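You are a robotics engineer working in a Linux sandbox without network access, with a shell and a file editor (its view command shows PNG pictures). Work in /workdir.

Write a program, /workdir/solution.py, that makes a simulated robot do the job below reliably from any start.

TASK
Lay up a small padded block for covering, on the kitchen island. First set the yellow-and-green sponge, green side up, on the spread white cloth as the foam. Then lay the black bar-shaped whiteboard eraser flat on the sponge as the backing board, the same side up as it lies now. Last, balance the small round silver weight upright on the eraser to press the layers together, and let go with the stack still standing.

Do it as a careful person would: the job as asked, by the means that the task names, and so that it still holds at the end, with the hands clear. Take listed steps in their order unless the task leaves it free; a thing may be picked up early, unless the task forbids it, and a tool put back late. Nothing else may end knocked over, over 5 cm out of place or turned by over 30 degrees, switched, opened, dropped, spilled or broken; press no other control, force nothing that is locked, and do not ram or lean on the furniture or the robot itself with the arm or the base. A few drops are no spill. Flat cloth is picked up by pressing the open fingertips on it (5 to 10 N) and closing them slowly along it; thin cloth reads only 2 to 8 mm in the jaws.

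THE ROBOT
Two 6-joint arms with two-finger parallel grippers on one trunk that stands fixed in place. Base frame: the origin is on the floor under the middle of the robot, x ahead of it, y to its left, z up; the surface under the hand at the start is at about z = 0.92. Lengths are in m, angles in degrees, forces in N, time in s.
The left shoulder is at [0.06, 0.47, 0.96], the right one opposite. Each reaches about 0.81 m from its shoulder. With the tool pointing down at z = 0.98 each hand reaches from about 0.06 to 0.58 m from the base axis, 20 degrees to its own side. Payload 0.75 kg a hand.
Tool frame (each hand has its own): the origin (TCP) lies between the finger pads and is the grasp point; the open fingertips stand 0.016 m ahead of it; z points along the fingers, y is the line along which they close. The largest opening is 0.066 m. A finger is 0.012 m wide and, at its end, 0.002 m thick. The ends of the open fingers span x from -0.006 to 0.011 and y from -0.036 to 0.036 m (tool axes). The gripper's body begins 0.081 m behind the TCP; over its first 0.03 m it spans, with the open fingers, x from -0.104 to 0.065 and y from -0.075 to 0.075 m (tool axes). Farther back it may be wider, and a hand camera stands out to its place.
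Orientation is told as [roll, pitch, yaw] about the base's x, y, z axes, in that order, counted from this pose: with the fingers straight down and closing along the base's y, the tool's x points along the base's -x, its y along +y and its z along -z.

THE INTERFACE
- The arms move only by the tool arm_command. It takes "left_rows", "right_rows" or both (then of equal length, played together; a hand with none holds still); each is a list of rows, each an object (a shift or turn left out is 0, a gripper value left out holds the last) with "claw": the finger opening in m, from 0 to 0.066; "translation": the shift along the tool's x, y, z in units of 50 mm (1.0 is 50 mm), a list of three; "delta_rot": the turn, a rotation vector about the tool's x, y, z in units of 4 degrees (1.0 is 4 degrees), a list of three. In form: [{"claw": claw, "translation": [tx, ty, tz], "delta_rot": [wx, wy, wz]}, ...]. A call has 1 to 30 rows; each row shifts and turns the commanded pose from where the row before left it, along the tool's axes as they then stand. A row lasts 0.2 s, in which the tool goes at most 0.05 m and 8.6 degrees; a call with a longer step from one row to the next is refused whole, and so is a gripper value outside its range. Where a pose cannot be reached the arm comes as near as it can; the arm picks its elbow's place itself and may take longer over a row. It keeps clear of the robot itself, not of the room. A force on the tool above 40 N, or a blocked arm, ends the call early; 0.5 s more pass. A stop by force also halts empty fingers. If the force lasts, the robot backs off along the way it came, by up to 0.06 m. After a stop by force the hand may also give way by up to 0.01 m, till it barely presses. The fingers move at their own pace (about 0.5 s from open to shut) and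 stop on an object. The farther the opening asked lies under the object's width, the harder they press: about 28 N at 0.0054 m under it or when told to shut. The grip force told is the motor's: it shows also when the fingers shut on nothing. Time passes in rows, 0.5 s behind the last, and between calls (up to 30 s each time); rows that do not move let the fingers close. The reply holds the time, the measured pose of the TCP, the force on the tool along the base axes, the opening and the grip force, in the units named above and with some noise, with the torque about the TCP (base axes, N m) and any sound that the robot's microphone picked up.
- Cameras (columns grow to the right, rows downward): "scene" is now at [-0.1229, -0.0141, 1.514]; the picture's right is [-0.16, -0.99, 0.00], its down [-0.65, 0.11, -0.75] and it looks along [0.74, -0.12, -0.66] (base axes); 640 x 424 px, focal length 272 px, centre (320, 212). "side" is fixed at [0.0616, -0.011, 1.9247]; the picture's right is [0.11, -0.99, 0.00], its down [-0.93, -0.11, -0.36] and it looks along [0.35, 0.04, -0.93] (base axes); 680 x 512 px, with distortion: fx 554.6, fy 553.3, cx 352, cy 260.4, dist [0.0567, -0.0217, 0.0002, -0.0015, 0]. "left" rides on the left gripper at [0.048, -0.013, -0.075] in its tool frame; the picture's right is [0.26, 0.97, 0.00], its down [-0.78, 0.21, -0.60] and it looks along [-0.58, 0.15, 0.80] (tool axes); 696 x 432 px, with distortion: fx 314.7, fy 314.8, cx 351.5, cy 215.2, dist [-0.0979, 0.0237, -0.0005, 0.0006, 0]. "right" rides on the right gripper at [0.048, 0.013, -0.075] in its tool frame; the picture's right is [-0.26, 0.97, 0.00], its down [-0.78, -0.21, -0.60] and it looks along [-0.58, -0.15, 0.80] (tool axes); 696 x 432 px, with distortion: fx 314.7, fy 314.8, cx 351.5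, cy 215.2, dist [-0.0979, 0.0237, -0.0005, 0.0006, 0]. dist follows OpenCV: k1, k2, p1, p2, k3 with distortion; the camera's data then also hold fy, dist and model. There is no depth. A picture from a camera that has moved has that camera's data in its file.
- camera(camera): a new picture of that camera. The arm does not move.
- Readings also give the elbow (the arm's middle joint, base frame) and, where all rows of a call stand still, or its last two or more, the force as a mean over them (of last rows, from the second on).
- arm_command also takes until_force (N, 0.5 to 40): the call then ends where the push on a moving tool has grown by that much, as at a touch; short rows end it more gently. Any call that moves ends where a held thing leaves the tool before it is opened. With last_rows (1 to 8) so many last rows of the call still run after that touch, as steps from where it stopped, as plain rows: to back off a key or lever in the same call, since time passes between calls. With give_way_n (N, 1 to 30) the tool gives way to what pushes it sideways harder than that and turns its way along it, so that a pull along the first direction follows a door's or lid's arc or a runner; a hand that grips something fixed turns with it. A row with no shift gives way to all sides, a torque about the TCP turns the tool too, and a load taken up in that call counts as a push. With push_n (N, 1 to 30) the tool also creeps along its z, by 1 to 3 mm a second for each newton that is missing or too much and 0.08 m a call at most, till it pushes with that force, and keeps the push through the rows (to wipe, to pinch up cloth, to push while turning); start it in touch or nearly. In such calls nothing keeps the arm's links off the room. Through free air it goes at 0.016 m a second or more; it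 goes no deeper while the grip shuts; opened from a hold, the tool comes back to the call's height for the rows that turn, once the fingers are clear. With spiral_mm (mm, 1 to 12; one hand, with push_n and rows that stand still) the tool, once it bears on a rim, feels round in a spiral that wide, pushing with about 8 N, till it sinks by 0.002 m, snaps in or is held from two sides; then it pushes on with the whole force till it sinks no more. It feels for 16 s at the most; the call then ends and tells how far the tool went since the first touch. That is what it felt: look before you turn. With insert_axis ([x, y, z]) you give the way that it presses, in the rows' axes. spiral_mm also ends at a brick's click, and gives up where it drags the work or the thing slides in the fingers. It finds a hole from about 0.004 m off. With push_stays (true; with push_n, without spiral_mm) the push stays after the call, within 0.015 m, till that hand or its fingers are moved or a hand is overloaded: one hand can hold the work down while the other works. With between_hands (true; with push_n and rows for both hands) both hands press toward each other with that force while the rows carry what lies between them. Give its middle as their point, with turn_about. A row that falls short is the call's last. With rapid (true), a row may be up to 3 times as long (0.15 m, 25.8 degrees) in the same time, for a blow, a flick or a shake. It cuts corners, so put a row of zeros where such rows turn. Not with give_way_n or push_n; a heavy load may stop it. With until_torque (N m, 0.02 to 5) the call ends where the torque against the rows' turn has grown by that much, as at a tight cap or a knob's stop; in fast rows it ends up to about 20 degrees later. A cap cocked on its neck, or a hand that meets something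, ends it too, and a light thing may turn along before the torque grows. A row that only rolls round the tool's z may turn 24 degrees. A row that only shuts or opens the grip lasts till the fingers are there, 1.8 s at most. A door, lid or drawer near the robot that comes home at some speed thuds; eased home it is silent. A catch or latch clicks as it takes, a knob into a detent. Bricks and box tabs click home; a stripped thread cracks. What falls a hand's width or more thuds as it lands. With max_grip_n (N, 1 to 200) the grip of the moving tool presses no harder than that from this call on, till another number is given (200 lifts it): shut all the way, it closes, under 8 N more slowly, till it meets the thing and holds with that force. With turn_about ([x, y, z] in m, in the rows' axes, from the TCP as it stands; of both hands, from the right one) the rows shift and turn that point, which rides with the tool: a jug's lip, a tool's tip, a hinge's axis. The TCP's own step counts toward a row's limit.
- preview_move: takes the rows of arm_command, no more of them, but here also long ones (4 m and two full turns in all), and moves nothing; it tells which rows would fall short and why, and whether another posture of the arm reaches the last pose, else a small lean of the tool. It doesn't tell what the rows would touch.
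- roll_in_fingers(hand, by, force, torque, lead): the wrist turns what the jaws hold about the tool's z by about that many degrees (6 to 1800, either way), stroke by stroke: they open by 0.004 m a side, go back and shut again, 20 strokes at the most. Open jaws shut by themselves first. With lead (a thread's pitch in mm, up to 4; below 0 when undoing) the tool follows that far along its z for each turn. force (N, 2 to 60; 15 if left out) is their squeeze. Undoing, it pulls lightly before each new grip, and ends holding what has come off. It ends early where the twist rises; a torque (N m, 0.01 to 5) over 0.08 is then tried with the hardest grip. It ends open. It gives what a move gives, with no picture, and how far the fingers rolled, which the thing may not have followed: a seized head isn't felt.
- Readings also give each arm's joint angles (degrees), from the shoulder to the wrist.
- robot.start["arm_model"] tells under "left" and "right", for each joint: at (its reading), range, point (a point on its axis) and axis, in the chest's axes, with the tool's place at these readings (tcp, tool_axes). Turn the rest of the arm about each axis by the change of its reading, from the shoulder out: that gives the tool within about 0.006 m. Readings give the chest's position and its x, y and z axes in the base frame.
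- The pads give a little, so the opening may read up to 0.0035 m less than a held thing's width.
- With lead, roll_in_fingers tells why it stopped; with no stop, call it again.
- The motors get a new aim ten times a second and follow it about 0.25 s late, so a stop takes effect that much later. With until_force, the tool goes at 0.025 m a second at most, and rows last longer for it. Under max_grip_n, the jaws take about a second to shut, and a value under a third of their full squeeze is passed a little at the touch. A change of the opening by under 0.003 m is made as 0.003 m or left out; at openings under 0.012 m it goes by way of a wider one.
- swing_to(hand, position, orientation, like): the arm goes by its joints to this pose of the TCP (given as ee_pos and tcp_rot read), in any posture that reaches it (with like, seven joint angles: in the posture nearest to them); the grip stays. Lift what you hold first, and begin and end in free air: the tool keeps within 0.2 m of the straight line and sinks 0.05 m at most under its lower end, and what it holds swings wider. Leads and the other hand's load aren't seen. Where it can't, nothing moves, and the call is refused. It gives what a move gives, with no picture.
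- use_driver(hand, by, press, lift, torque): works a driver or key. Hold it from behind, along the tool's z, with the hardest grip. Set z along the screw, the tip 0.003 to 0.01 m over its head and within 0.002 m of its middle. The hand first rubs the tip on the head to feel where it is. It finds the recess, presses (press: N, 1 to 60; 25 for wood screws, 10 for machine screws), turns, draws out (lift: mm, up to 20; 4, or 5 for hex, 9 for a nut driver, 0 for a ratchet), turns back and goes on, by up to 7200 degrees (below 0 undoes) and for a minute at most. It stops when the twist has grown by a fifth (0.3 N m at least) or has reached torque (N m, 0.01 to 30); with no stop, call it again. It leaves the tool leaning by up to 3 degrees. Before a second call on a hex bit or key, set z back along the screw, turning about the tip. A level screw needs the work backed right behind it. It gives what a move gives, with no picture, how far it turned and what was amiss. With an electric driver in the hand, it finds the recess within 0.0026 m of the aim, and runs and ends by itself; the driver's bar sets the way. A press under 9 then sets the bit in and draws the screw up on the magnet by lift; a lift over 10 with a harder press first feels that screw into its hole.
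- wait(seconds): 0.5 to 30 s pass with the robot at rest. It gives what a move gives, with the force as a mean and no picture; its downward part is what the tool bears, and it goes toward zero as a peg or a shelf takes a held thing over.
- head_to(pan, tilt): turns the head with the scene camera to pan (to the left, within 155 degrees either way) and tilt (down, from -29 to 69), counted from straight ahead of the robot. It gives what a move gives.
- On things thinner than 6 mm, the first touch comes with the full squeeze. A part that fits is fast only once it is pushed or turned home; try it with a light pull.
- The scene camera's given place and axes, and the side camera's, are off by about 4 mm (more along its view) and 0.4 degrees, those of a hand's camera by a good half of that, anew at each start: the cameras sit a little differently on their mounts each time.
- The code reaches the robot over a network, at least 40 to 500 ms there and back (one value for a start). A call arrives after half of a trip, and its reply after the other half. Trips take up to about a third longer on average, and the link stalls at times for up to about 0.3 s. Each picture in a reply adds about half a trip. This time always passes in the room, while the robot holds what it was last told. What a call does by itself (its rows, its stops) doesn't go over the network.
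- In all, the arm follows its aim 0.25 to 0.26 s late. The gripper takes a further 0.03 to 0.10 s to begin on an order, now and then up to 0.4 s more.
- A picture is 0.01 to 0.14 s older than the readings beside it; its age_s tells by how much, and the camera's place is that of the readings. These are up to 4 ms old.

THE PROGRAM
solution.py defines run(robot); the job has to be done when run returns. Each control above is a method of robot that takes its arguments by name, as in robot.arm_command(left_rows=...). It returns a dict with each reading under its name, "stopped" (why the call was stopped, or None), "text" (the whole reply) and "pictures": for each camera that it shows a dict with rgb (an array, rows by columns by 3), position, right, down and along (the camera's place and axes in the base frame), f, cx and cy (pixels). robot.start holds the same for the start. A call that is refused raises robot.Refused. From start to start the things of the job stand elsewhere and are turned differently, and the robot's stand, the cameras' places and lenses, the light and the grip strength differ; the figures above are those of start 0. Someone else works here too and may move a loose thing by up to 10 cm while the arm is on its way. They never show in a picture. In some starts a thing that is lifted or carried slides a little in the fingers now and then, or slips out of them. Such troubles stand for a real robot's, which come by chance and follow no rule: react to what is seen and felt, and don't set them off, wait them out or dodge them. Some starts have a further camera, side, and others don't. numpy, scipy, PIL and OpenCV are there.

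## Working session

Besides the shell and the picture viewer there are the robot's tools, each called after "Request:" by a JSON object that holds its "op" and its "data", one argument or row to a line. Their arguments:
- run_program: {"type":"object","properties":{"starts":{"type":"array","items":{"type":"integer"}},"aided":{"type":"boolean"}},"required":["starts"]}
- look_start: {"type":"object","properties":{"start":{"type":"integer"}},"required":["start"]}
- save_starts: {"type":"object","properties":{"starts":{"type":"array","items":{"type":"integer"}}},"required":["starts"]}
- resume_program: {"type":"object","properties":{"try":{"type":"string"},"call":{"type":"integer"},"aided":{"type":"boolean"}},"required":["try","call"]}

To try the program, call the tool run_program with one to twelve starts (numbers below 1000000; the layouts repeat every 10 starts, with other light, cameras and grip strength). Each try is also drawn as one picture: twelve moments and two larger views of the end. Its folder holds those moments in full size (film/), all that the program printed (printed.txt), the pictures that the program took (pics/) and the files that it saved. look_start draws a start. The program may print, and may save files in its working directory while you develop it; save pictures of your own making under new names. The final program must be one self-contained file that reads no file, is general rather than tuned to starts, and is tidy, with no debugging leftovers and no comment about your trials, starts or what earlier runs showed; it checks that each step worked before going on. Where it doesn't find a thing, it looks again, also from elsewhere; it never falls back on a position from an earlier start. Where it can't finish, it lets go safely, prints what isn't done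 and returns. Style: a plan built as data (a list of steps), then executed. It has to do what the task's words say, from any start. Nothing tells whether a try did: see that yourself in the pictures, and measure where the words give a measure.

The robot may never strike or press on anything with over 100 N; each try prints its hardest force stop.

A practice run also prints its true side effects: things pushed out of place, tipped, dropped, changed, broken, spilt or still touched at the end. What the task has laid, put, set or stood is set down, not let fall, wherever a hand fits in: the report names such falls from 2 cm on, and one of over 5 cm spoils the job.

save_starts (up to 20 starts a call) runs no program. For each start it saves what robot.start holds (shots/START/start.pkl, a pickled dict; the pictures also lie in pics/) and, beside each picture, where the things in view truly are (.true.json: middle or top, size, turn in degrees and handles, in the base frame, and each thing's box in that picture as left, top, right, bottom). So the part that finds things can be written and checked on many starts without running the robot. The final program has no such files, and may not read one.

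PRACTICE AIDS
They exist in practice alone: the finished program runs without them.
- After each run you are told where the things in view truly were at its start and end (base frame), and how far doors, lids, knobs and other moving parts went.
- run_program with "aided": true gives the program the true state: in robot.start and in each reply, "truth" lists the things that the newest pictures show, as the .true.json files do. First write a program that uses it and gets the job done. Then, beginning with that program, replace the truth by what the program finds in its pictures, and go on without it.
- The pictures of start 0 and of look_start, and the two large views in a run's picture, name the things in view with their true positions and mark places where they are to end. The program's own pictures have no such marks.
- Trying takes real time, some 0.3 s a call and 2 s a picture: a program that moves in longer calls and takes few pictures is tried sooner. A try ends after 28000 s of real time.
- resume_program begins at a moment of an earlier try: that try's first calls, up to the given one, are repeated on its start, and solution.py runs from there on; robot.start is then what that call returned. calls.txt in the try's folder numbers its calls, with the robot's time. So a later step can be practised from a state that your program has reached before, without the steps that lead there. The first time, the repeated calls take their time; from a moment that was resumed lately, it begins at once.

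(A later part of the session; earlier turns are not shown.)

```bash
cd /workdir; cat dev/p6_job.py
```

```text
# ------------------------------------------------------------------ the job

@dataclass(frozen=True)
class Step:
    words: str
    thing: str
    support: str


PLAN = [
    Step("set the sponge, green side up, on the cloth", thing="sponge", support="cloth"),
    Step("lay the eraser flat on the sponge", thing="eraser", support="sponge"),
    Step("balance the weight upright on the eraser", thing="weight", support="eraser"),
]
MOST_MOVES = 20


class Job:
    LOOKOUTS = ((0.32, 0.28), (0.3, 0.08), (0.5, 0.1), (0.52, 0.3))  # ahead, and to the arm's own side

    def __init__(self, robot):
        self.arms = [Arm(robot, side) for side in SHOULDER]
        self.things = {thing.name: thing for thing in (Cloth(), Sponge(), Eraser(), Weight())}
        self.scene = Scene(robot, self.arms, list(self.things.values()))
        self.origin = None  # the tool's pose just after it lifted its load

    def is_done(self, step):
        """Whether the layer rests on the middle of its support; one that bears the next is given more leeway."""
        thing, support = self.things[step.thing], self.things[step.support]
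        laden = any(self.scene.rests_on(other, thing) for other in self.scene.others(thing))
        leeway = thing.leeway * (1.5 if laden else 1.0)
        return self.scene.rests_on(thing, support) and distance(thing.pose.pos, support.pose.pos) < leeway

    # ---- getting about

    def travel(self, arm, goal):
        """Cross the counter well above all that stands on it; a load stays as low as is safe."""
        if self.scene.counter is None:
            return arm.move(goal, 0.03)
        relief = self.scene.relief(arm.held)
        if arm.held:
            floor = np.where(relief > TOP, relief + 0.02, TOP + arm.held.clearance + 0.008 * self.scene.cloth_cover())
            points = np.vstack([HAND_POINTS, arm.grip.apply(arm.held.footprint - arm.held.sag * UP)])
            arm.travel(goal, lambda tools: headroom(tools, floor, points, 0.0), 0.02)
        else:
            arm.travel(goal, lambda tools: headroom(tools, np.maximum(relief, TOP + 0.03), HAND_POINTS, 0.03), 0.03)

    def withdraw(self, arm):
        """Get the hand out of the way: back to where it took its load, or open and parked."""
        if arm.held is None and arm.gap < WIDE_OPEN - 0.004:
            arm.open(WIDE_OPEN if arm.gap > EMPTY else 2 * EMPTY)  # shut jaws may have caught the cloth
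        if arm.among_things:
            arm.among_things = False
            arm.move(arm.pose.shifted((0.025 + arm.held.sag) * UP) if arm.held else drawn_back(arm.pose, 0.06))
        if arm.held:
            self.travel(arm, self.origin.shifted(arm.held.sag * UP))
        elif not arm.parked:
            self.travel(arm, arm.rest)
        if arm.held is None and arm.gap < WIDE_OPEN - 0.004:
            arm.open()

    def survey(self):
        """With the hands out of the way, find all things: from the head, or else from the hands."""
        for arm in self.arms:
            self.withdraw(arm)
        missing = self.scene.look_round()
        for arm in self.arms:
            if missing and not any(other.held for other in self.arms):
                missing = self.scout(arm, missing)
        for thing in missing:
            thing.pose, thing.ruled_out = None, []

    def scout(self, arm, missing):
        """Look over the arm's side of the counter from the hand; returns the things still not seen."""
        for ahead, aside in self.LOOKOUTS:
            place = np.array([ahead, aside * np.sign(SHOULDER[arm.side][1]), TOP + 0.16])
            self.travel(arm, Pose(place, rot_z(bearing(place - SHOULDER[arm.side])) @ POINTING_DOWN))
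            view = self.scene.hand_view(arm)
            found = {thing: self.scene.search(thing, view, distance(PLACES, place) < 0.25) for thing in missing}
            for thing, pose in found.items():
                thing.pose = pose or thing.pose
            missing = [thing for thing in missing if found[thing] is None]
            if not missing:
                break
        self.withdraw(arm)
        return missing

    # ---- taking and putting

    def steer(self, arm, thing, offset, slack, step):
        """Bring the tool to this pose in the thing's frame, looking after each move.  True if a look measured it."""
        measured = False
        for allowed in (1, 1, 1.5, 2):
            arm.move(thing.pose @ offset, step)
            measured |= self.scene.track(arm, thing, 0.015)
            now = thing.pose.inverse() @ arm.pose
            miss = np.append(now.pos - offset.pos, np.linalg.norm(vector_of(now.rot @ offset.rot.T)))
            DEV.miss(arm, miss) #DEV
            if (np.abs(miss) < allowed * np.array([*slack, 0.04])).all():
                return measured
        raise Trouble(f"the {arm.side} hand does not settle at the {thing.name}")

    def close_in(self, thing, leg):
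        """Bring the open jaws round the thing."""
        arm, thing.pose = leg.arm, leg.source
        self.travel(arm, thing.pose @ drawn_back(leg.grip, 0.065))
        measured = self.scene.track(arm, thing, 0.025)
        arm.among_things = True
        above = drawn_back(leg.grip, thing.size[2] - thing.tip_height + 0.008)
        if not (self.steer(arm, thing, above, (0.005, 0.005, 0.008), 0.008) or measured):
            thing.rule_out()
            raise Trouble(f"the {thing.name} does not show clearly from the hand")
        self.steer(arm, thing, leg.grip, (0.003, 0.003, 0.0025), 0.005)

    def drag(self, thing, leg):
        """Pinch the thing lightly and draw it over the counter."""
        arm = leg.arm
        self.close_in(thing, leg)
        arm.shut(min(thing.squeeze, 10))
        DEV.say('gap', arm.gap, 'drag') #DEV
        if arm.gap < EMPTY:
            raise Trouble(f"the fingers did not close on the {thing.name}")
        arm.move(leg.target @ leg.grip, 0.005)
        DEV.say('gap', arm.gap, 'dragged') #DEV
        thing.pose, thing.setbacks = leg.target, 0

    def take(self, thing, leg):
        """Grip the thing and lift it."""
        arm = leg.arm
        self.close_in(thing, leg)
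        if thing.sink:
            arm.move(arm.pose.shifted(-thing.sink * UP))
        offset = (thing.pose.inverse() @ arm.pose).pos - leg.grip.pos
        arm.shut(thing.squeeze)
        DEV.say('gap', arm.gap, arm.reply[arm.side + '_gripper_force'], 'offset', offset * 1000, 'after', ((thing.pose.inverse() @ arm.pose).pos - leg.grip.pos) * 1000) #DEV
        if not thing.gaps[0] < arm.gap < thing.gaps[1]:
            raise Trouble(f"the fingers did not close on the {thing.name}")
        across = leg.grip.rot[:, 1]
        arm.hold(thing, leg.grip.shifted(offset - across * (across @ offset)).inverse())
        self.origin = drawn_back(arm.pose, thing.clearance + 0.003)
        arm.move(self.origin)
        lifted = thing.pose
        self.scene.hand_view(arm)
        if thing.pose.pos[2] < lifted.pos[2] - 0.007:
            self.set_down(arm)
            raise Trouble(f"the {thing.name} has slid in the fingers")
        arm.among_things = False

    def set_down(self, arm):
        """Lower the load onto what is under it, and let go."""
        thing, arm.among_things = arm.held, True
        place = standing(*thing.pose.pos[:2], self.scene.floor_under(thing, thing.pose.pos), thing.pose.yaw)
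        arm.move(place @ arm.grip.inverse(), 0.003)
        arm.open()
        thing.pose = place

    def follow_support(self, support, view, landed):
        """Measure the layer that the load is to go on; from the head, if the hand does not see it.

        Once the load has landed and hides much of it, a glimpse will do.
        """
        seen = self.scene.confirm(support, view)
        if seen:
            support.pose = seen
            return
        seen = self.scene.confirm(support, self.scene.head_view())
        glimpsed = landed and support.lingers(self.scene.unhidden(view, support, support.pose.pos[2]))
        if not (distance(seen.pos, support.pose.pos) < 0.012 if seen else glimpsed):
            raise Trouble(f"the {support.name} is not where it was")

    def put(self, thing, leg, support):
        """Carry the thing to its target, which moves with the support, set it down and let go."""
        arm = leg.arm
        seat = support and support.pose.inverse() @ leg.target

        def look(landed=False):
            """The target as it is now, and how far the thing is off it."""
            view = self.scene.hand_view(arm)
            if support:
                self.follow_support(support, view, landed)
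            place = support.pose @ seat if support else leg.target
            DEV.miss(arm, np.append((place.inverse() @ thing.pose).pos, 0)) #DEV
            return place, distance(thing.pose.pos, place.pos)

        hover = (0.026 if support else thing.clearance) + thing.sag
        self.travel(arm, leg.target.shifted(hover * UP) @ arm.grip.inverse())
        arm.among_things = True
        target, miss = look()
        for height, slack in ((0.013, 1), (0.011, 1), (0.009, 1.5)) if support else ():
            arm.move(target.shifted(height * UP) @ arm.grip.inverse())
            target, miss = look()
            if miss < slack * thing.slack:
                break
        press = 0.0 if support else 0.003  # a sponge that is pressed in throws the load off as it is let go
        for _ in range(2):
            arm.move(target.shifted(-press * UP) @ arm.grip.inverse(), 0.003)
            if thing.pose.pos[2] < target.pos[2] + 0.003:
                break
        for _ in range(3):
            was, (target, miss) = target, look(landed=True)
            if support and miss > 3 * thing.slack:
                raise Trouble(f"the {thing.name} has come down off the middle of the {support.name}")
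            if distance(target.pos, was.pos) < 0.002:
                break
        thing.pose = standing(*thing.pose.pos[:2], target.pos[2], thing.pose.yaw)
        thing.ruled_out, thing.setbacks = [], 0
        arm.open()
        self.scene.confirm(thing, self.scene.hand_view(arm)) #DEV
        arm.move(drawn_back(arm.pose, 0.05))
        arm.among_things = False
        thing.pose = self.scene.confirm(thing, self.scene.hand_view(arm)) or thing.pose

    # ---- one move toward a step

    @staticmethod
    def goals(thing, support):
        """Where on the support the thing may go, and what each place costs."""
        if support.flat:
            shoulder = min(SHOULDER.values(), key=lambda shoulder: distance(shoulder, support.pose.pos))
            yaw, turns = bearing(support.pose.pos - shoulder), np.radians([-30, -15, 0, 15, 30])
        else:
            yaw, turns = support.pose.yaw, np.radians([0] if len(thing.turns) > 1 else [-30, -15, 0, 15, 30])
        yaws = yaw + np.append(turns, turns + np.pi)
        return standing(*support.pose.pos[:2], support.top, yaws), np.tile(turns ** 2, 2)

    def in_the_way(self, thing, support):
        """The uppermost later layer that lies on the thing or where it is to go."""
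        later = self.scene.things[self.scene.things.index(thing) + 1:]
        on_it = [other for other in later if other.pose and thing.beyond(other.pose.pos) < 0]
        at_goal = [other for other in later if other.pose and other.beyond(support.pose.pos) < 0.09]
        return max(on_it + at_goal, key=lambda other: other.top, default=None)

    def crowding(self, thing):
        """The uppermost other layer that leaves the fingers no room beside the thing."""
        rim = thing.pose.apply(thing.footprint)
        near = [other for other in self.scene.others(thing)
                if other.top > thing.pose.pos[2] + 0.009 and other.beyond(rim).min() < 0.045]
        return max(near, key=lambda other: other.top, default=None)

    def move(self, thing, support=None, may_clear=True):
        """Move the thing once: onto the support, nearer to it, or without one just aside.

        If it is at the very end of the arms' reach it is dragged; if it is hemmed in, its neighbour moves instead.
        """
        scene, loose = self.scene, not self.scene.held(thing)
        goals, costs = self.goals(thing, support) if support else (None, None)
        relief, room = scene.relief(thing), scene.room(thing)
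        leg = choose_leg(self.arms, thing, goals, costs, relief, room, scene.snags(thing))
        thing.setbacks += 1  # unless the move gets to its end
        far = min(distance(shoulder, thing.pose.pos) for shoulder in SHOULDER.values()) > 0.7
        slide = loose and far and (leg is None or leg.cost > 5.5) and choose_drag(self.arms, thing, relief, room)
        DEV.say('LEG?', leg and round(leg.cost, 2)) if slide else None #DEV
        DEV.leg(thing, slide or leg) if slide or leg else None #DEV
        if slide:
            self.drag(thing, slide)
        elif leg:
            if loose:
                self.take(thing, leg)
            self.put(thing, leg, support if leg.final and not support.flat else None)
        elif loose and may_clear and self.crowding(thing):
            self.move(self.crowding(thing), may_clear=False)
        else:
            if loose:
                thing.rule_out()
            raise Trouble(f"neither arm can bring the {thing.name} to its place")

    def advance(self, step):
        """Make the next move that the step needs."""
        thing, support = self.things[step.thing], self.things[step.support]
        load = next((arm.held for arm in self.arms if arm.held), None)
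        if not thing.pose or not support.pose:
            if load:
                return self.move(load)
            raise Trouble(f"the {(support if thing.pose else thing).name} is nowhere to be seen")
        obstacle = self.in_the_way(thing, support)
        mover = load or obstacle or thing
        self.move(mover, support if mover is thing and obstacle is None else None)

    def let_go(self):
        """Set what a hand still holds back where it was taken from, and park both hands."""
        for arm in self.arms:
            with contextlib.suppress(Trouble):
                self.withdraw(arm)
                if arm.held:
                    self.set_down(arm)
            if arm.held:
                arm.open()
            self.withdraw(arm)


def run(robot):
    job, left = Job(robot), PLAN
    setbacks = (Trouble, robot.Refused, ValueError, RuntimeError)
    for moves in range(MOST_MOVES + 1):
        try:
            job.survey()
            left = list(itertools.dropwhile(job.is_done, PLAN))
            if not left:
                print("Done: the stack stands, and the hands are clear.")
                return
            if moves < MOST_MOVES:
                job.advance(left[0])
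        except setbacks as setback:
            print(f"Looking again: {setback}")
            if not isinstance(setback, Trouble): DEV.say(traceback.format_exc()) #DEV
    try:
        job.let_go()
    except setbacks as setback:
        print(f"Could not clear the hands: {setback}")
    print("Not done: " + "; ".join(step.words for step in left))
```

```bash
cd /workdir; cat dev/p0_head.py dev/p3_arm.py
```

```text
"""Lay up a padded block: sponge on the cloth, eraser on the sponge, weight on the eraser.

The head camera maps the counter and finds the things.  Each hand picture is matched against the
grain of that map, which gives the hand's true pose; the joint readings only bridge short moves.
"""
import contextlib
import copy
import itertools
from dataclasses import dataclass

import cv2
import numpy as np
from scipy import ndimage
from scipy.optimize import least_squares
from scipy.spatial import ConvexHull
from scipy.spatial.transform import Rotation

TOP = 0.92  # height of the counter
UP = np.array([0.0, 0.0, 1.0])


class Trouble(Exception):
    """A move or a look did not go as planned."""


# ------------------------------------------------------------------ geometry

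def turn_of(vector):
    """The rotation matrix of a rotation vector, or of each in an array."""
    return Rotation.from_rotvec(np.reshape(vector, (-1, 3))).as_matrix().reshape(*np.shape(vector), 3)


def rot_x(angle):
    return turn_of(np.multiply.outer(angle, [1.0, 0.0, 0.0]))


def rot_y(angle):
    return turn_of(np.multiply.outer(angle, [0.0, 1.0, 0.0]))


def rot_z(angle):
    return turn_of(np.multiply.outer(angle, UP))


def vector_of(turn):
    return Rotation.from_matrix(turn).as_rotvec()


def bearing(vector):
    return np.arctan2(vector[..., 1], vector[..., 0])


def distance(a, b):
    """Distance over the counter, heights left aside."""
    return np.linalg.norm((a - b)[..., :2], axis=-1)


@dataclass(frozen=True)
class Pose:
    """A position and a rotation matrix, or matching arrays of them."""
    pos: np.ndarray
    rot: np.ndarray

    def __matmul__(self, other):
        return Pose(self.pos + (self.rot @ other.pos[..., None])[..., 0], self.rot @ other.rot)

    def __getitem__(self, index):
        return Pose(self.pos[index], self.rot[index])

    def inverse(self):
        return Pose(-self.rot.T @ self.pos, self.rot.T)

    def apply(self, points):
        return points @ self.rot.swapaxes(-1, -2) + (self.pos if self.pos.ndim == 1 else self.pos[..., None, :])

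    def shifted(self, shift):
        return Pose(self.pos + shift, self.rot)

    def nudged(self, change):
        """Shifted along its own axes by the first three numbers, turned about them by the last three."""
        return self @ Pose(change[:3], turn_of(change[3:]))

    @property
    def yaw(self):
        return bearing(self.rot[..., 0])


def standing(x, y, z, yaw=0.0):
    x, y, z, yaw = np.broadcast_arrays(x, y, z, yaw)
    return Pose(np.stack([x, y, z], -1).astype(float), rot_z(yaw))


def lattice(xs, ys, zs):
    return np.array(list(itertools.product(xs, ys, zs)), float)

# ------------------------------------------------------------------ the arms

SHOULDER = {"left": np.array([0.06, 0.47, 0.96]), "right": np.array([0.06, -0.47, 0.96])}
UPPER_ARM, FOREARM, HAND = 0.3059, 0.300, 0.200
LONGEST_REACH = 0.6045  # shoulder to wrist, short of a straight elbow
POINTING_DOWN = np.diag([-1.0, 1.0, -1.0])
WIDE_OPEN, EMPTY = 0.066, 0.012  # the jaws' widest opening, and one under which they hold nothing

# One finger in the tool's frame, y counted outward from its pad.
FINGERTIP = lattice([-0.005, 0.008], [0, 0.003], [0.016])
BLADE = np.vstack([FINGERTIP, lattice([0.026], [0.024], [-0.046]), lattice([-0.03], [0.008, 0.026], [-0.055])])
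KNUCKLE = np.vstack([lattice([0.026], [0.005, 0.024], [-0.046]), lattice([0.02], [0.007, 0.026], [-0.06])])
FINGER_EDGES = np.array([[[0.0156, 0.0178, -0.0195], [0.0077, 0.0028, 0.0178]],
                         [[0.0066, 0.0001, 0.0163], [-0.0033, 0.0001, 0.0152]],
                         [[-0.0008, -0.0001, 0.0174], [-0.0211, 0.0055, -0.0392]]])
PALM = np.vstack([lattice(np.linspace(-0.104, 0.065, 6), np.linspace(-0.075, 0.075, 5), [-0.081]),
                  lattice([-0.104, 0.065], np.linspace(-0.075, 0.075, 5), [-0.115]),
                  lattice([-0.05, 0.05], [-0.05, 0, 0.05], [-0.16, -0.2])])


def both_fingers(points, gap):
    return [(points + [0, gap / 2, 0]) * [1, side, 1] for side in (-1, 1)]


def finger_outline(gap):
    """Points on the fingers' silhouette, and its direction there."""
    parts = np.concatenate([np.linspace(0.08, 0.92, count) for count in (14, 5, 14)])[:, None]
    edges = np.repeat(FINGER_EDGES, (14, 5, 14), axis=0)
    along = edges[:, 1] - edges[:, 0]
    return np.vstack(both_fingers(edges[:, 0] + parts * along, gap)), np.vstack([along * [1, -1, 1], -along])


def joints_for(side, tool):
    """Waist, upper arm's lean, elbow's bend and the three wrist angles; no bend means out of reach."""
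    wrist = tool.pos - HAND * tool.rot[..., 2] - SHOULDER[side]
    cos_bend = np.clip(((wrist ** 2).sum(-1) - UPPER_ARM ** 2 - FOREARM ** 2) / (2 * UPPER_ARM * FOREARM), -1, 1)
    waist, bend = bearing(wrist), np.arccos(cos_bend)
    lean = (np.arctan2(distance(wrist, 0), wrist[..., 2])
            - np.arctan2(FOREARM * np.sin(bend), UPPER_ARM + FOREARM * cos_bend))
    m = (rot_z(waist) @ rot_y(lean + bend)).swapaxes(-1, -2) @ tool.rot
    return np.stack([waist, lean, bend, np.arctan2(m[..., 1, 2], m[..., 0, 2]),
                     np.arccos(np.clip(m[..., 2, 2], -1, 1)), np.arctan2(m[..., 2, 1], -m[..., 2, 0])], -1)


def tool_at(side, joints):
    upper = rot_z(joints[0]) @ rot_y(joints[1])
    fore = upper @ rot_y(joints[2])
    rot = fore @ rot_z(joints[3]) @ rot_y(joints[4]) @ rot_z(joints[5])
    return Pose(SHOULDER[side] + UPPER_ARM * upper[:, 2] + FOREARM * fore[:, 2] + HAND * rot[:, 2], rot)


def joint_lag(joints, slack):
    """How far each joint rests off its command: slack is 0 after a forward move, 1 after a backward one."""
    tool = np.sin(joints[1] + joints[2] + joints[4])
    lever = UPPER_ARM * np.sin(joints[1]) + FOREARM * np.sin(joints[1] + joints[2]) + HAND * tool
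    low = np.array([-0.12, 2.0 * lever - 0.56, 0.0, -0.16, 0.1 * tool - 0.2, -0.16])
    high = np.array([0.14, 2.75 * lever + 1.08, 0.75 - 0.5 * tool, 0.14, 0.2 * tool + 0.2, 0.16])
    return np.radians(low + slack * (high - low))


def stance_of(side, tool):
    """The wrist's distance and bearing from the shoulder, the tool's height and its three turns."""
    wrist = tool.pos - HAND * tool.rot[:, 2] - SHOULDER[side]
    turns = Rotation.from_matrix(rot_z(-bearing(wrist)) @ tool.rot @ POINTING_DOWN).as_euler("ZXY")
    return np.array([distance(wrist, 0), bearing(wrist), tool.pos[2], *turns])


def tools_in(side, stances):
    """The tool's poses for rows of stances, drawn in where they lie out of reach."""
    out, waist, height = stances[:, :3].T
    rot = rot_z(waist) @ Rotation.from_euler("ZXY", stances[:, 3:]).as_matrix() @ POINTING_DOWN
    up = height - HAND * rot[:, 2, 2] - SHOULDER[side][2]
    out = np.minimum(out, np.sqrt(LONGEST_REACH ** 2 - up ** 2))
    return Pose(SHOULDER[side] + np.stack([out * np.cos(waist), out * np.sin(waist), up], 1) + HAND * rot[..., 2], rot)


class Arm:
    """One arm.  Its methods take and give true poses; `error` leads from the readings to them."""

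    def __init__(self, robot, side):
        self.robot, self.side = robot, side
        self.slack = np.full(6, 0.5)
        self.error = Pose(np.zeros(3), np.eye(3))  # in axes that turn with the arm's bearing
        self.held, self.grip = None, None  # the thing in the jaws, and its pose in the tool's frame
        self.among_things = False  # low enough to have to rise before going anywhere
        self.stone_colour = None
        self.read(robot.start)
        self.given_mount = self.reading.inverse() @ View(robot.start["pictures"][side]).camera
        self.mount_errors = []
        outward = np.sign(SHOULDER[side][1])
        self.rest = Pose(np.array([0.27, 0.62 * outward, 1.13]), rot_z(0.6 * outward) @ POINTING_DOWN)

    def read(self, reply):
        turn = Rotation.from_euler("xyz", reply[self.side + "_tcp_rot"], degrees=True).as_matrix()
        self.reading = Pose(np.array(reply[self.side + "_ee_pos"]), turn @ POINTING_DOWN)
        self.gap = reply[self.side + "_finger_gap"]
        self.reply = reply #DEV
        self.carry_along()

    def hold(self, thing, grip):
        self.held, self.grip = thing, grip
        self.carry_along()

    def carry_along(self):
        if self.held:
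            self.held.pose = self.pose @ self.grip

    @property
    def parked(self):
        return np.linalg.norm(self.pose.pos - self.rest.pos) < 0.05

    def error_at(self, pos):
        axes = rot_z(bearing(pos - SHOULDER[self.side]))
        return Pose(axes @ self.error.pos, axes @ self.error.rot @ axes.swapaxes(-1, -2))

    @property
    def pose(self):
        error = self.error_at(self.reading.pos)
        return Pose(self.reading.pos + error.pos, error.rot @ self.reading.rot)

    def reading_for(self, pose):
        error = self.error_at(pose.pos - self.error_at(pose.pos).pos)
        return Pose(pose.pos - error.pos, error.rot.swapaxes(-1, -2) @ pose.rot)

    def learn(self, pose):
        """Take note that the tool truly stands at this pose."""
        axes = rot_z(bearing(self.reading.pos - SHOULDER[self.side]))
        self.error = Pose(axes.T @ (pose.pos - self.reading.pos), axes.T @ pose.rot @ self.reading.rot.T @ axes)
        self.carry_along()

    @property
    def mount(self):
        """The hand camera's pose in the tool's frame, corrected by where it sees the fingers."""
        return self.given_mount.shifted(-np.median(self.mount_errors or [np.zeros(3)], axis=0))

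    def bodies(self):
        """Convex bodies that cover the fingers, the palm and the forearm."""
        waist, lean = joints_for(self.side, self.reading)[:2]
        elbow = SHOULDER[self.side] + UPPER_ARM * (rot_z(waist) @ rot_y(lean))[:, 2]
        joint = lattice(*[[-0.045, 0.045]] * 3)
        forearm = np.vstack([self.pose.apply(-HAND * UP) + joint, elbow + joint])
        fingers = both_fingers(np.vstack([BLADE, KNUCKLE]), self.gap)
        palm = np.vstack([PALM, *both_fingers(KNUCKLE, self.gap)])
        return [self.pose.apply(part) for part in (*fingers, palm)] + [forearm]

    def picture(self):
        """A view from the hand, less the fingers."""
        view = View(self.robot.camera(camera=self.side)["pictures"][self.side])
        self.reading = view.camera @ self.given_mount.inverse()
        self.carry_along()
        if self.held is None and self.gap > WIDE_OPEN - 0.002:
            seen, support = fit_edges(view, -view.light, lambda _: finger_outline(self.gap), self.reading,
                                      np.array([0.003] * 3 + [0] * 3), (0.006, 0.003, 0.0015, 0.001), 0.15, 0.0004)
            if support > 0.7:
                self.mount_errors.append((self.reading.inverse() @ seen).pos)
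            self.fsup=support #DEV
        view.camera = self.pose @ self.mount
        fingers = both_fingers(BLADE, self.gap) + both_fingers(KNUCKLE, self.gap)
        return view.without([self.pose.apply(part) for part in fingers], 0.001)

    def command(self, rows, **options):
        for first in range(0, len(rows), 30):
            reply = self.robot.arm_command(**{self.side + "_rows": rows[first:first + 30]}, **options)
            self.read(reply)
            if self.held and (self.gap < EMPTY or "left the tool" in (reply["stopped"] or "")):
                lost, self.held = self.held, None
                lost.pose = None
                raise Trouble(f"the {lost.name} has slipped out of the fingers")
            if reply["stopped"]:
                raise Trouble(f"the {self.side} arm was stopped: {reply['stopped']}")

    def follow(self, stances, step):
        """Lead the tool through these stances, commanding ahead of the joints' sag and friction."""
        joints = joints_for(self.side, self.reading)
        aim, rows = tool_at(self.side, joints - joint_lag(joints, self.slack)), []
        for ahead in joints_for(self.side, tools_in(self.side, stances)):
            self.slack = np.clip(self.slack - (ahead - joints) / np.radians(0.08), 0, 1)
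            last, joints, aim = aim, ahead, tool_at(self.side, ahead - joint_lag(ahead, self.slack))
            move = last.inverse() @ aim
            turn = vector_of(move.rot)
            length, angle = np.linalg.norm(move.pos), np.degrees(np.linalg.norm(turn))
            parts = int(max(length / min(1.5 * step, 0.048), angle / 8)) + 1
            for part in range(parts):
                rows.append({"translation": (turn_of(-turn * part / parts) @ move.pos / parts / 0.05).tolist(),
                             "delta_rot": (np.degrees(turn) / parts / 4).tolist()})
        self.command(rows + [{}])

    def way_to(self, goal, step):
        """Stances from here to the goal, in terms of the readings."""
        start, end = stance_of(self.side, self.reading), stance_of(self.side, self.reading_for(goal))
        length = max(np.linalg.norm(goal.pos - self.pose.pos), np.abs(end - start)[[1, 3, 4, 5]].max() / 3.5)
        return np.linspace(start, end, int(length / step) + 2)

    def move(self, goal, step=0.008):
        """Go the short way to a pose nearby."""
        self.follow(self.way_to(goal, step)[1:], step)

    def travel(self, goal, headroom, step):
        """Go to a pose, rising wherever headroom(tool poses) falls below zero.  A load rises as late as it can."""
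        direct = self.way_to(goal, step)
        stances, slope = direct.copy(), 0.6
        if self.held:
            stances[1:-1, 2], slope = direct[:, 2].min(), 1.5
        tools = tools_in(self.side, stances)
        error = self.error_at(tools.pos)
        heights = stances[:, 2] + np.maximum(-headroom(Pose(tools.pos + error.pos, error.rot @ tools.rot)), 0)
        apart = np.abs(np.subtract.outer(*[np.arange(len(heights))] * 2))
        stances[:, 2] = (heights - slope * step * np.maximum(apart - 1, 0)).max(1)
        self.follow(np.vstack([stances, direct[-1:]]), step)

    def open(self, gap=WIDE_OPEN):
        self.held = None
        self.command([{"claw": gap}, {}, {}])

    def shut(self, squeeze):
        self.command([{"claw": 0.0}, {}, {}], max_grip_n=squeeze)
```

```bash
cd /workdir; cat dev/p5_scene.py; cat dev/p2_things.py
```

```text
# ------------------------------------------------------------------ what is where

class Scene:
    """What is known of the counter and the things, and the looks that keep it up to date."""
    HEAD_LOOKS = ((0, 42), (14, 36), (-14, 48))  # pan and tilt

    def __init__(self, robot, arms, things):
        self.robot, self.arms, self.things = robot, arms, things
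        self.counter = None
        self.head_look = None

    def held(self, thing):
        return any(arm.held is thing for arm in self.arms)

    def others(self, thing):
        return [other for other in self.things if other is not thing and other.pose]

    def floor_under(self, thing, points):
        """The height at which the thing would rest with its middle at each of these points."""
        heights = np.full(points.shape[:-1], TOP)
        for layer in self.things[:self.things.index(thing)]:
            if layer.pose and not self.held(layer):
                heights = np.maximum(heights, layer.top * layer.bears(points))
        return heights

    def may_rest(self, thing, pose):
        """Whether its middle would be borne at this pose, and no part of it be inside another layer."""
        floors = self.floor_under(thing, np.vstack([pose.pos, pose.apply(0.7 * thing.footprint)]))
        return floors[0] > pose.pos[2] - 0.009 and floors.max() < pose.pos[2] + 0.009

    def rests_on(self, thing, support):
        return bool(thing.pose and support.pose and not self.held(thing)
                    and abs(thing.pose.pos[2] - support.top) < 0.009 and support.beyond(thing.pose.pos) < 0)

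    def relocate(self, thing, pose, unseen):
        """Take note of the thing's new pose; unseen things that rest on it are presumed to have gone along."""
        for other in unseen:
            if self.rests_on(other, thing):
                self.relocate(other, pose @ thing.pose.inverse() @ other.pose, unseen)
        thing.pose = pose

    def relief(self, thing=None):
        """The height of what stands on the counter, this thing and the flat cloth left aside."""
        heights = np.where(self.counter.off_board < 0.012, TOP + BOARD_HEIGHT, TOP)
        for other in self.others(thing):
            if not other.flat:
                heights = np.where(other.beyond(CELLS) < 0.012, np.maximum(heights, other.top), heights)
        return heights

    def cloth_cover(self, margin=0.015):
        """The cells on or next to a cloth."""
        covers = [thing.cover for thing in self.others(None) if thing.flat]
        return ndimage.binary_dilation(np.any(covers + [np.zeros(CELLS.shape[:2])], 0), disc(margin))

    def snags(self, thing):
        """Where fingertips that reach down for the thing would land on a cloth beside it."""
        return self.cloth_cover(0.005) & (thing.pose.pos[2] < TOP + 0.003)

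    def room(self, thing):
        """How far each place is from the other things, the board and the counter's rim."""
        return np.min([self.counter.inland - 0.02, self.counter.off_board]
                      + [other.beyond(CELLS) for other in self.others(thing)], 0)

    def head_view(self, look=0):
        """A picture from the head, less the arms.  The first one maps the counter."""
        if self.head_look != look:
            self.robot.head_to(pan=self.HEAD_LOOKS[look][0], tilt=self.HEAD_LOOKS[look][1])
            self.head_look = look
        view = View(self.robot.camera(camera="scene")["pictures"]["scene"])
        if self.counter is None:
            self.counter = Counter(view)
            DEV.head(self, view) #DEV
            return view
        view.balance(self.counter.colour)
        view = view.without([body for arm in self.arms if not arm.parked for body in arm.bodies()], 0.004)
        if look == 0 and all(arm.parked for arm in self.arms):
            self.counter.add(view)
        DEV.head(self, view) #DEV
        return view

    def hand_view(self, arm):
        """A picture from the hand.  Where it shows enough stone, it also tells where the hand is.

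        A load that has slid in the fingers is followed as well.
        """
        view = arm.picture()
        stone = view.without([thing.hull() for thing in self.others(None)], 0.003)
        arm.stone_colour = self.counter.colour_in(stone) or arm.stone_colour
        if arm.stone_colour is None:
            raise Trouble(f"the {arm.side} camera does not see the counter")
        view.balance(arm.stone_colour)
        if self.counter.register(stone):
            view.camera = stone.camera
            arm.learn(view.camera @ arm.mount.inverse())
            view.quality = stone.quality #DEV
        DEV.view(self, arm, view) #DEV
        if arm.held and arm.held.shows_in_jaws:
            fits = (arm.held.fit(view, arm.held.pose.shifted(-slid * UP), IN_THE_JAWS, 0.008)
                    for slid in (0, 0.005, 0.01, 0.015, 0.02))
            seen = next(filter(None, fits), None)
            DEV.held(arm, arm.held, view, seen) #DEV
            arm.hold(arm.held, arm.pose.inverse() @ (seen or arm.held.pose))
        return view

    def unhidden(self, view, thing, floor):
        """The view less the other things that stand higher than this floor."""
        for other in self.others(thing):
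            if other.top > floor + 0.003:
                view = other.cut_from(view)
        for layer in self.things[self.things.index(thing) + 1:]:
            if layer.plain:
                view = view.hiding(layer.likeness(view) > 0.6)
        return view

    def confirm(self, thing, view):
        """The thing's exact pose, if the view shows it about where it was."""
        floor = self.floor_under(thing, thing.pose.pos)
        pose = standing(*thing.pose.pos[:2], floor, thing.pose.yaw)
        pose = thing.fit_resting(self.unhidden(view, thing, floor), pose)
        DEV.found('confirm', thing, view, pose) #DEV
        return pose

    def search(self, thing, view, allowed):
        """The thing's pose at one of the allowed places, on whatever it would rest on there."""
        floors, guesses = self.floor_under(thing, PLACES), []
        for floor in np.unique(floors[allowed]):
            rest, there = self.unhidden(view, thing, floor), ndimage.maximum_filter(floors == floor, 5)
            guesses += [(*guess, rest) for guess in thing.guesses(rest, self.counter, floor, allowed & there)]
        for _, guess, rest in sorted(guesses, key=lambda guess: -guess[0])[:5]:
            pose = thing.fit_resting(rest, guess)
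            thing.scores = round(float(_), 2) #DEV
            DEV.found('search', thing, view, pose) #DEV
            if pose and self.may_rest(thing, pose):
                alike = pose @ standing(0, 0, 0, thing.ways)
                return alike[np.cos(alike.yaw - (thing.pose or pose).yaw).argmax()]
        return None

    def track(self, arm, thing, within):
        """Look at the thing from the hand; it has to be about where it was.  True if it was measured."""
        view, was = self.hand_view(arm), thing.pose
        seen = self.confirm(thing, view) or self.search(thing, view, distance(PLACES, was.pos) < 0.12)
        if seen is None:
            if not thing.lingers(view):
                thing.rule_out()
                raise Trouble(f"the {thing.name} is not where it was")
            return False
        self.relocate(thing, seen, self.things)
        if np.linalg.norm(seen.pos - was.pos) > within or np.cos(seen.yaw - was.yaw) < np.cos(0.3):
            raise Trouble(f"the {thing.name} has been moved")
        return True

    def look_round(self):
        """Update all things from the head, turning it while one is missing; returns those not seen."""
        missing = [thing for thing in self.things if not self.held(thing)]
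        for look in range(len(self.HEAD_LOOKS)):
            view = self.head_view(look)
            for thing in list(missing):
                allowed = np.all([distance(PLACES, place) > 0.02 for place in thing.ruled_out + [np.zeros(3)]], 0)
                seen = (thing.pose and self.confirm(thing, view)) or self.search(thing, view, allowed)
                if seen:
                    missing.remove(thing)
                    if not thing.pose or np.linalg.norm(seen.pos - thing.pose.pos) > 0.012:
                        self.relocate(thing, seen, missing)
                    if thing.flat:
                        thing.map_cover(view)
            if not missing:
                break
        return missing
# ------------------------------------------------------------------ the things

# How far a thing may be off the pose that a fit starts from: along its x, y, z, and about them.
ON_THE_FLAT = (0.01, 0.01, 0.0003, 0, 0, 0.3)
ASKEW = (0.01, 0.01, 0.002, 0.05, 0.05, 0.3)
IN_THE_JAWS = (0.004, 0.0005, 0.003, 0.01, 0.1, 0.01)


def slab(length, width, low, high, corner):
    """Points of an upright slab with rounded corners."""
    angles = np.radians([quarter + part for quarter in (0, 90, 180, 270) for part in (1, 30, 60, 89)])
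    ring = np.stack([np.cos(angles), np.sin(angles)], 1)
    ring = np.sign(ring) * [length / 2 - corner, width / 2 - corner] + corner * ring
    return np.array([[x, y, z] for z in (low, high) for x, y in ring])


class Thing:
    """A thing of the job.  Its pose is that of the middle of its underside, x along its length."""
    name, size, corner = "", np.zeros(3), 0.004
    flat, plain = False, False  # too thin to be in the way; of one colour that nothing else has
    ways = np.radians([0, 180])  # turns that leave it as it was
    turns = np.radians(np.arange(0, 180, 10))  # turns that tell its poses apart
    mark_height, mark_size = 0.0, np.zeros(2)  # the patch that likeness() marks
    tolerance, least_support, least_fill, least_seen = 0.0012, 0.55, 0.6, 0.04  # for a fit to count
    least_score = 0.2  # for a guess to count
    least_slope = -1.0  # sine of the angle from above under which its outline misleads
    tip_height, inset = 0.0, 0.0  # in a grip: the fingertips over its underside, and past its axis
    sink = 0.0  # how far the hand is pushed down from there before it shuts
    shows_in_jaws = False  # whether the hand's camera can tell how it sits in the grip
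    squeeze, gaps = 0.0, (0.0, 0.0)  # the grip's force, and the openings that tell of a good hold
    holds = standing([0], 0, 0)  # where it can be gripped; the jaws close along their y
    rolls = (0,)  # how far the jaws may lean sideways in a grip that only brings it nearer
    slack = 0.0025  # how far off its target it may be set down
    clearance = 0.024  # how high over the counter it is carried
    sag = 0.0  # how far its free end may come to hang down when it is carried
    leeway = 0.03  # how far off the middle of the layer under it it may come to rest

    def __init__(self):
        self.pose = None
        self.ruled_out = []  # places where it seemed to be from afar, but could not be taken
        self.setbacks = 0
        self.footprint = lattice(np.linspace(-0.5, 0.5, 5), np.linspace(-0.5, 0.5, 4), [0]) * self.size

    @property
    def top(self):
        return self.pose.pos[2] + self.size[2]

    def rule_out(self):
        """Forget its pose; unless its colour is unmistakable, distrust that place from now on."""
        self.ruled_out += [] if self.plain else [self.pose.pos]
        self.pose = None

    def hull(self, pose=None):
        return (pose or self.pose).apply(slab(*self.size[:2], 0, self.size[2], self.corner))

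    def beyond(self, points):
        """How far these points lie outside its footprint."""
        local = np.abs(self.pose.inverse().apply(points)[..., :2]) - self.size[:2] / 2 + self.corner
        return np.linalg.norm(np.maximum(local, 0), axis=-1) + np.minimum(local.max(-1), 0) - self.corner

    def bears(self, points):
        """Whether something with its middle at each of these points would rest on it."""
        return self.beyond(points) < 0

    def cut_from(self, view):
        """The view less this thing."""
        return view.without([self.hull()])

    def likeness(self, view, floor=TOP):
        """For each pixel, 0 to 1: how much it looks like the thing resting at that height."""
        raise NotImplementedError

    def body(self, eye):
        """Points round the part that likeness() marks, as seen from the eye (in the thing's frame)."""
        raise NotImplementedError

    def outline(self, view, pose, count=72):
        points = self.body(pose.inverse().apply(view.camera.pos))
        local = (view.camera.inverse() @ pose).apply(points)
        loop = points[ConvexHull(local[:, :2] / np.maximum(local[:, 2:], 0.005)).vertices]
        sides = np.roll(loop, -1, 0) - loop
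        lengths = np.linalg.norm(sides, axis=1)
        marks = (np.arange(count) + 0.5) / count * lengths.sum()
        side = np.searchsorted(lengths.cumsum(), marks)
        along = sides[side] / lengths[side, None]
        return loop[side] + along * (marks - lengths.cumsum()[side] + lengths[side])[:, None], along

    def fill(self, view, likeness, pose):
        """How well the inside of the outline looks like the thing, and the share of it in view."""
        rim = self.outline(view, pose)[0]
        inside = np.concatenate([rim.mean(0) + part * (rim - rim.mean(0)) for part in (0.3, 0.5, 0.7, 0.85)])
        pixels = view.project(pose.apply(inside))
        seen = view.shows(pixels)
        return (pick_pixels(likeness, pixels)[seen].mean() if seen.any() else 0.0), seen.mean()

    def fit(self, view, pose, spread=ON_THE_FLAT, reach=0.012):
        """The thing's exact pose near this one, or None if the view does not bear it out."""
        eye = view.camera.pos - pose.pos - self.mark_height * UP
        if eye[2] < self.least_slope * np.linalg.norm(eye):
            return None
        spread = np.array(spread) * [1, 1, 1, 1, 1, len(self.turns) > 1]
        likeness = self.likeness(view, pose.pos[2])
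        pose, support = fit_edges(view, likeness, lambda at: self.outline(view, at), pose, spread,
                                  (reach, reach / 2, 0.003, 0.002), 0.25, self.tolerance)
        fill, seen = self.fill(view, likeness, pose)
        self.last=(round(float(support),2),round(float(fill),2),round(float(seen),2)); self.lastpose=pose #DEV
        return pose if support > self.least_support and fill > self.least_fill and seen > self.least_seen else None

    def fit_resting(self, view, pose):
        """Fit it as lying flat, or else as lying a little askew on a fold or on the soft sponge."""
        return self.fit(view, pose) or (self.fit(view, pose, ASKEW) if self.plain else None)

    def lingers(self, view):
        """Whether it may still be where it was, for all that this view shows."""
        fill, seen = self.fill(view, self.likeness(view, self.pose.pos[2]), self.pose)
        DEV.say('   lingers', round(float(fill), 2), seen) #DEV
        return fill > 0.55 * self.least_fill or seen < 0.04

    def doubt(self, view, cells, floor):
        """What speaks against a blob of likeness at each cell."""
        return 0.0

    def guesses(self, view, counter, floor, allowed):
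        """Likely poses at that height and at the allowed places, each with its score."""
        cells = PLACES + (floor - TOP + self.mark_height) * UP
        pixels = view.project(cells)
        rays = cells - view.camera.pos
        behind = view.camera.pos + rays * (TOP - view.camera.pos[2]) / np.minimum(rays[..., 2:], -1e-3)
        likeness = pick_pixels(self.likeness(view, floor), pixels)
        likeness *= view.shows(pixels) & counter.lookup(counter.top, behind)
        half = int(np.linalg.norm(self.mark_size) / (4 * CELL)) + 6
        x, y = np.mgrid[-half:half + 1, -half:half + 1] * 2 * CELL
        scores = []
        for turn in self.turns:
            along, across = np.cos(turn) * x + np.sin(turn) * y, np.cos(turn) * y - np.sin(turn) * x
            beyond = np.maximum(np.abs(along) - self.mark_size[0] / 2, np.abs(across) - self.mark_size[1] / 2)
            inside, around = (beyond < 0) & (beyond > -0.035), (beyond > 0.007) & (beyond < 0.017)
            scores.append(cv2.filter2D(likeness, -1, np.float32(inside / inside.sum() - around / around.sum())))
        best = np.max(scores, 0) - self.doubt(view, cells, floor)
        best *= (counter.lookup(counter.inland, cells) > 0.008) & (cells[..., 0] < 0.8)
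        peaks = np.argwhere((best == ndimage.maximum_filter(best, 15)) & (best > self.least_score) & allowed)
        self.scores=sorted([round(float(best[i,j]),2) for i,j in peaks])[::-1][:4] #DEV
        return [(best[i, j], standing(*cells[i, j, :2], floor, self.turns[np.argmax([s[i, j] for s in scores])]))
                for i, j in peaks]


class Cloth(Thing):
    """Known by its white."""
    name, size = "cloth", np.array([0.202, 0.202, 0.005])
    flat = True
    ways = np.radians([0, 90, 180, 270])
    turns = np.radians(np.arange(0, 90, 10))
    mark_height, mark_size = size[2], size[:2]
    tolerance, least_support, least_fill = 0.006, 0.33, 0.45
    cover = None  # the cells of the counter that it covers; pushed against a thing, it gives way

    def map_cover(self, view):
        pixels, beyond = view.project(CELLS + self.size[2] * UP), self.beyond(CELLS)
        white = np.where(view.shows(pixels), pick_pixels(self.likeness(view), pixels) > 0.4, beyond < 0)
        white = largest_patch(white & (beyond < 0.03)) | (beyond < -0.055)
        self.cover = cv2.morphologyEx(white.astype(np.uint8), cv2.MORPH_CLOSE, disc(0.06)) > 0

    def bears(self, points):
        return Counter.lookup(self.cover, points)

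    def cut_from(self, view):
        return view

    def likeness(self, view, floor=TOP):
        return ramp(blur(view.light, 1.0), 0.15, 0.6) * ramp(view.warm, 0.4, 0.2) * ramp(view.green, 0.06, 0.02)

    def body(self, eye):
        return slab(*self.size[:2], 0.001, self.size[2], self.corner)


class Sponge(Thing):
    """Known by its green pad.  It is as wide as the open jaws, so it is gripped across a corner."""
    name, size, corner = "sponge", np.array([0.095, 0.065, 0.031]), 0.008
    plain = True
    mark_height, mark_size = 0.028, size[:2]
    tolerance, least_slope = 0.0016, 0.25
    tip_height, inset = 0.007, 0.0
    squeeze, gaps = 5, (0.018, 0.050)
    holds = standing(-0.032, np.array([-0.017, 0.017]), 0, np.radians([45, -45]))
    slack, sag, leeway = 0.006, 0.03, 0.035

    def cut_from(self, view):
        return view.hiding(view.green > 0.12)

    def likeness(self, view, floor=TOP):
        return ramp(view.green, 0.04, 0.2) * ramp(view.warm, 0.45, 0.15)

    def body(self, eye):
        return slab(*self.size[:2], self.size[2] - 0.006, self.size[2] - 0.0004, self.corner)


class Eraser(Thing):
    """Known by its black."""
    name, size = "eraser", np.array([0.100, 0.030, 0.026])
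    plain = True
    mark_height, mark_size = 0.016, np.array([0.104, 0.036])
    least_support = 0.68
    tip_height, inset = 0.006, 0.010
    squeeze, gaps = 25, (0.027, 0.0315)
    rolls = (-18, -9, 0, 9, 18)
    shows_in_jaws = True
    slack, leeway = 0.0035, 0.014

    def likeness(self, view, floor=TOP):
        if floor > TOP + 0.02:  # the sponge's green bleeds into its edges
            return ramp(view.green, 0.16, 0.04) * ramp(blur(view.light, 0.7), -0.2, -0.5)
        return ramp(view.green, 0.0, -0.04) * ramp(blur(view.light, 0.7), 0.0, -0.4)

    def body(self, eye):
        return np.vstack([slab(*self.size[:2], 0, self.size[2] - 0.0035, self.corner),
                          slab(*self.size[:2] - 0.005, 0, self.size[2], 0.002)])


class Weight(Thing):
    """Known by the cap of its dome, which mirrors the grey room while its wall mirrors the stone."""
    name, size, corner = "weight", np.array([0.040, 0.040, 0.027]), 0.0199
    dome_foot, dome_radii = 0.0163, np.array([0.0169, 0.0169, 0.0087])
    ways, turns = np.radians(np.arange(0, 360, 15)), np.zeros(1)
    mark_height, mark_size = 0.022, np.array([0.026, 0.026])
    least_score, least_support, least_fill, least_seen, least_slope = 0.4, 0.57, 0.5, 0.3, 0.36
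    tip_height, inset, sink = 0.001, 0.009, 0.003  # it tapers, so only the rim at its foot gives a hold
    squeeze, gaps = 28, (0.0365, 0.0398)
    clearance = 0.011  # from any higher it may tumble if it slips

    def likeness(self, view, floor=TOP):
        light = blur(view.light, 0.7)
        glint = np.ones((1 + 2 * int(view.focal[0] * 0.002 / max(view.camera.pos[2] - floor, 0.08)),) * 2, np.uint8)
        cap = ramp(cv2.morphologyEx(light, cv2.MORPH_OPEN, glint), 0.36, 0.22)
        if floor > TOP + 0.02:  # the eraser is grey as well, but darker
            cap *= ramp(light, -0.55, -0.3)
        return cap * (ramp(view.green, -0.005, -0.042) if floor < TOP + 0.003 else ramp(view.green, 0.0, -0.025))

    def body(self, eye):
        around, up = (a.ravel() for a in np.meshgrid(np.radians(np.arange(0, 360, 6)), np.radians(np.arange(0, 90, 2))))
        ball = np.stack([np.cos(around) * np.cos(up), np.sin(around) * np.cos(up), np.sin(up)], 1)
        points, normals = ball * self.dome_radii + self.dome_foot * UP, ball / self.dome_radii
        normals /= np.linalg.norm(normals, axis=1, keepdims=True)
        rays = (points - eye) / np.linalg.norm(points - eye, axis=1, keepdims=True)
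        facing = (rays * normals).sum(1)
        cap = (facing < 0) & (rays[:, 2] - 2 * facing * normals[:, 2] > -0.035)
        return points[cap] if cap.sum() > 20 else points

    def fit(self, view, pose, *args):
        """From afar the cap is too small for its edges to tell more than its blob."""
        if view.pixels_per_metre(pose.pos) > 700:
            return super().fit(view, pose, *args)
        fill, seen = self.fill(view, self.likeness(view, pose.pos[2]), pose)
        bright = (pick_pixels(view.light, view.project(pose.apply(0.6 * self.footprint))) > -0.35).mean()
        hides_eraser = pose.pos[2] < TOP + 0.05 or bright > 0.12
        self.last=(round(float(fill),2),round(float(bright),2)); self.lastpose=pose #DEV
        return pose if fill > 0.52 and seen > 0.5 and hides_eraser else None

    def doubt(self, view, cells, floor):
        """A lamp's glare is grey as well, but its surroundings are bright where the weight's are shaded."""
        if floor > TOP + 0.003:
            return 0.0
        light = pick_pixels(view.light, view.project(cells))
        x, y = np.mgrid[-10:11, -10:11] * 2 * CELL
        ring = ((np.hypot(x, y) > 0.018) & (np.hypot(x, y) < 0.028)).astype(np.float32)
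        glare = cv2.filter2D(light, -1, ring / ring.sum()) - cv2.blur(light, (35, 35))
        return 1.5 * np.maximum(glare, -0.1) + ramp(blur(light, 3), -0.3, -0.6)
```

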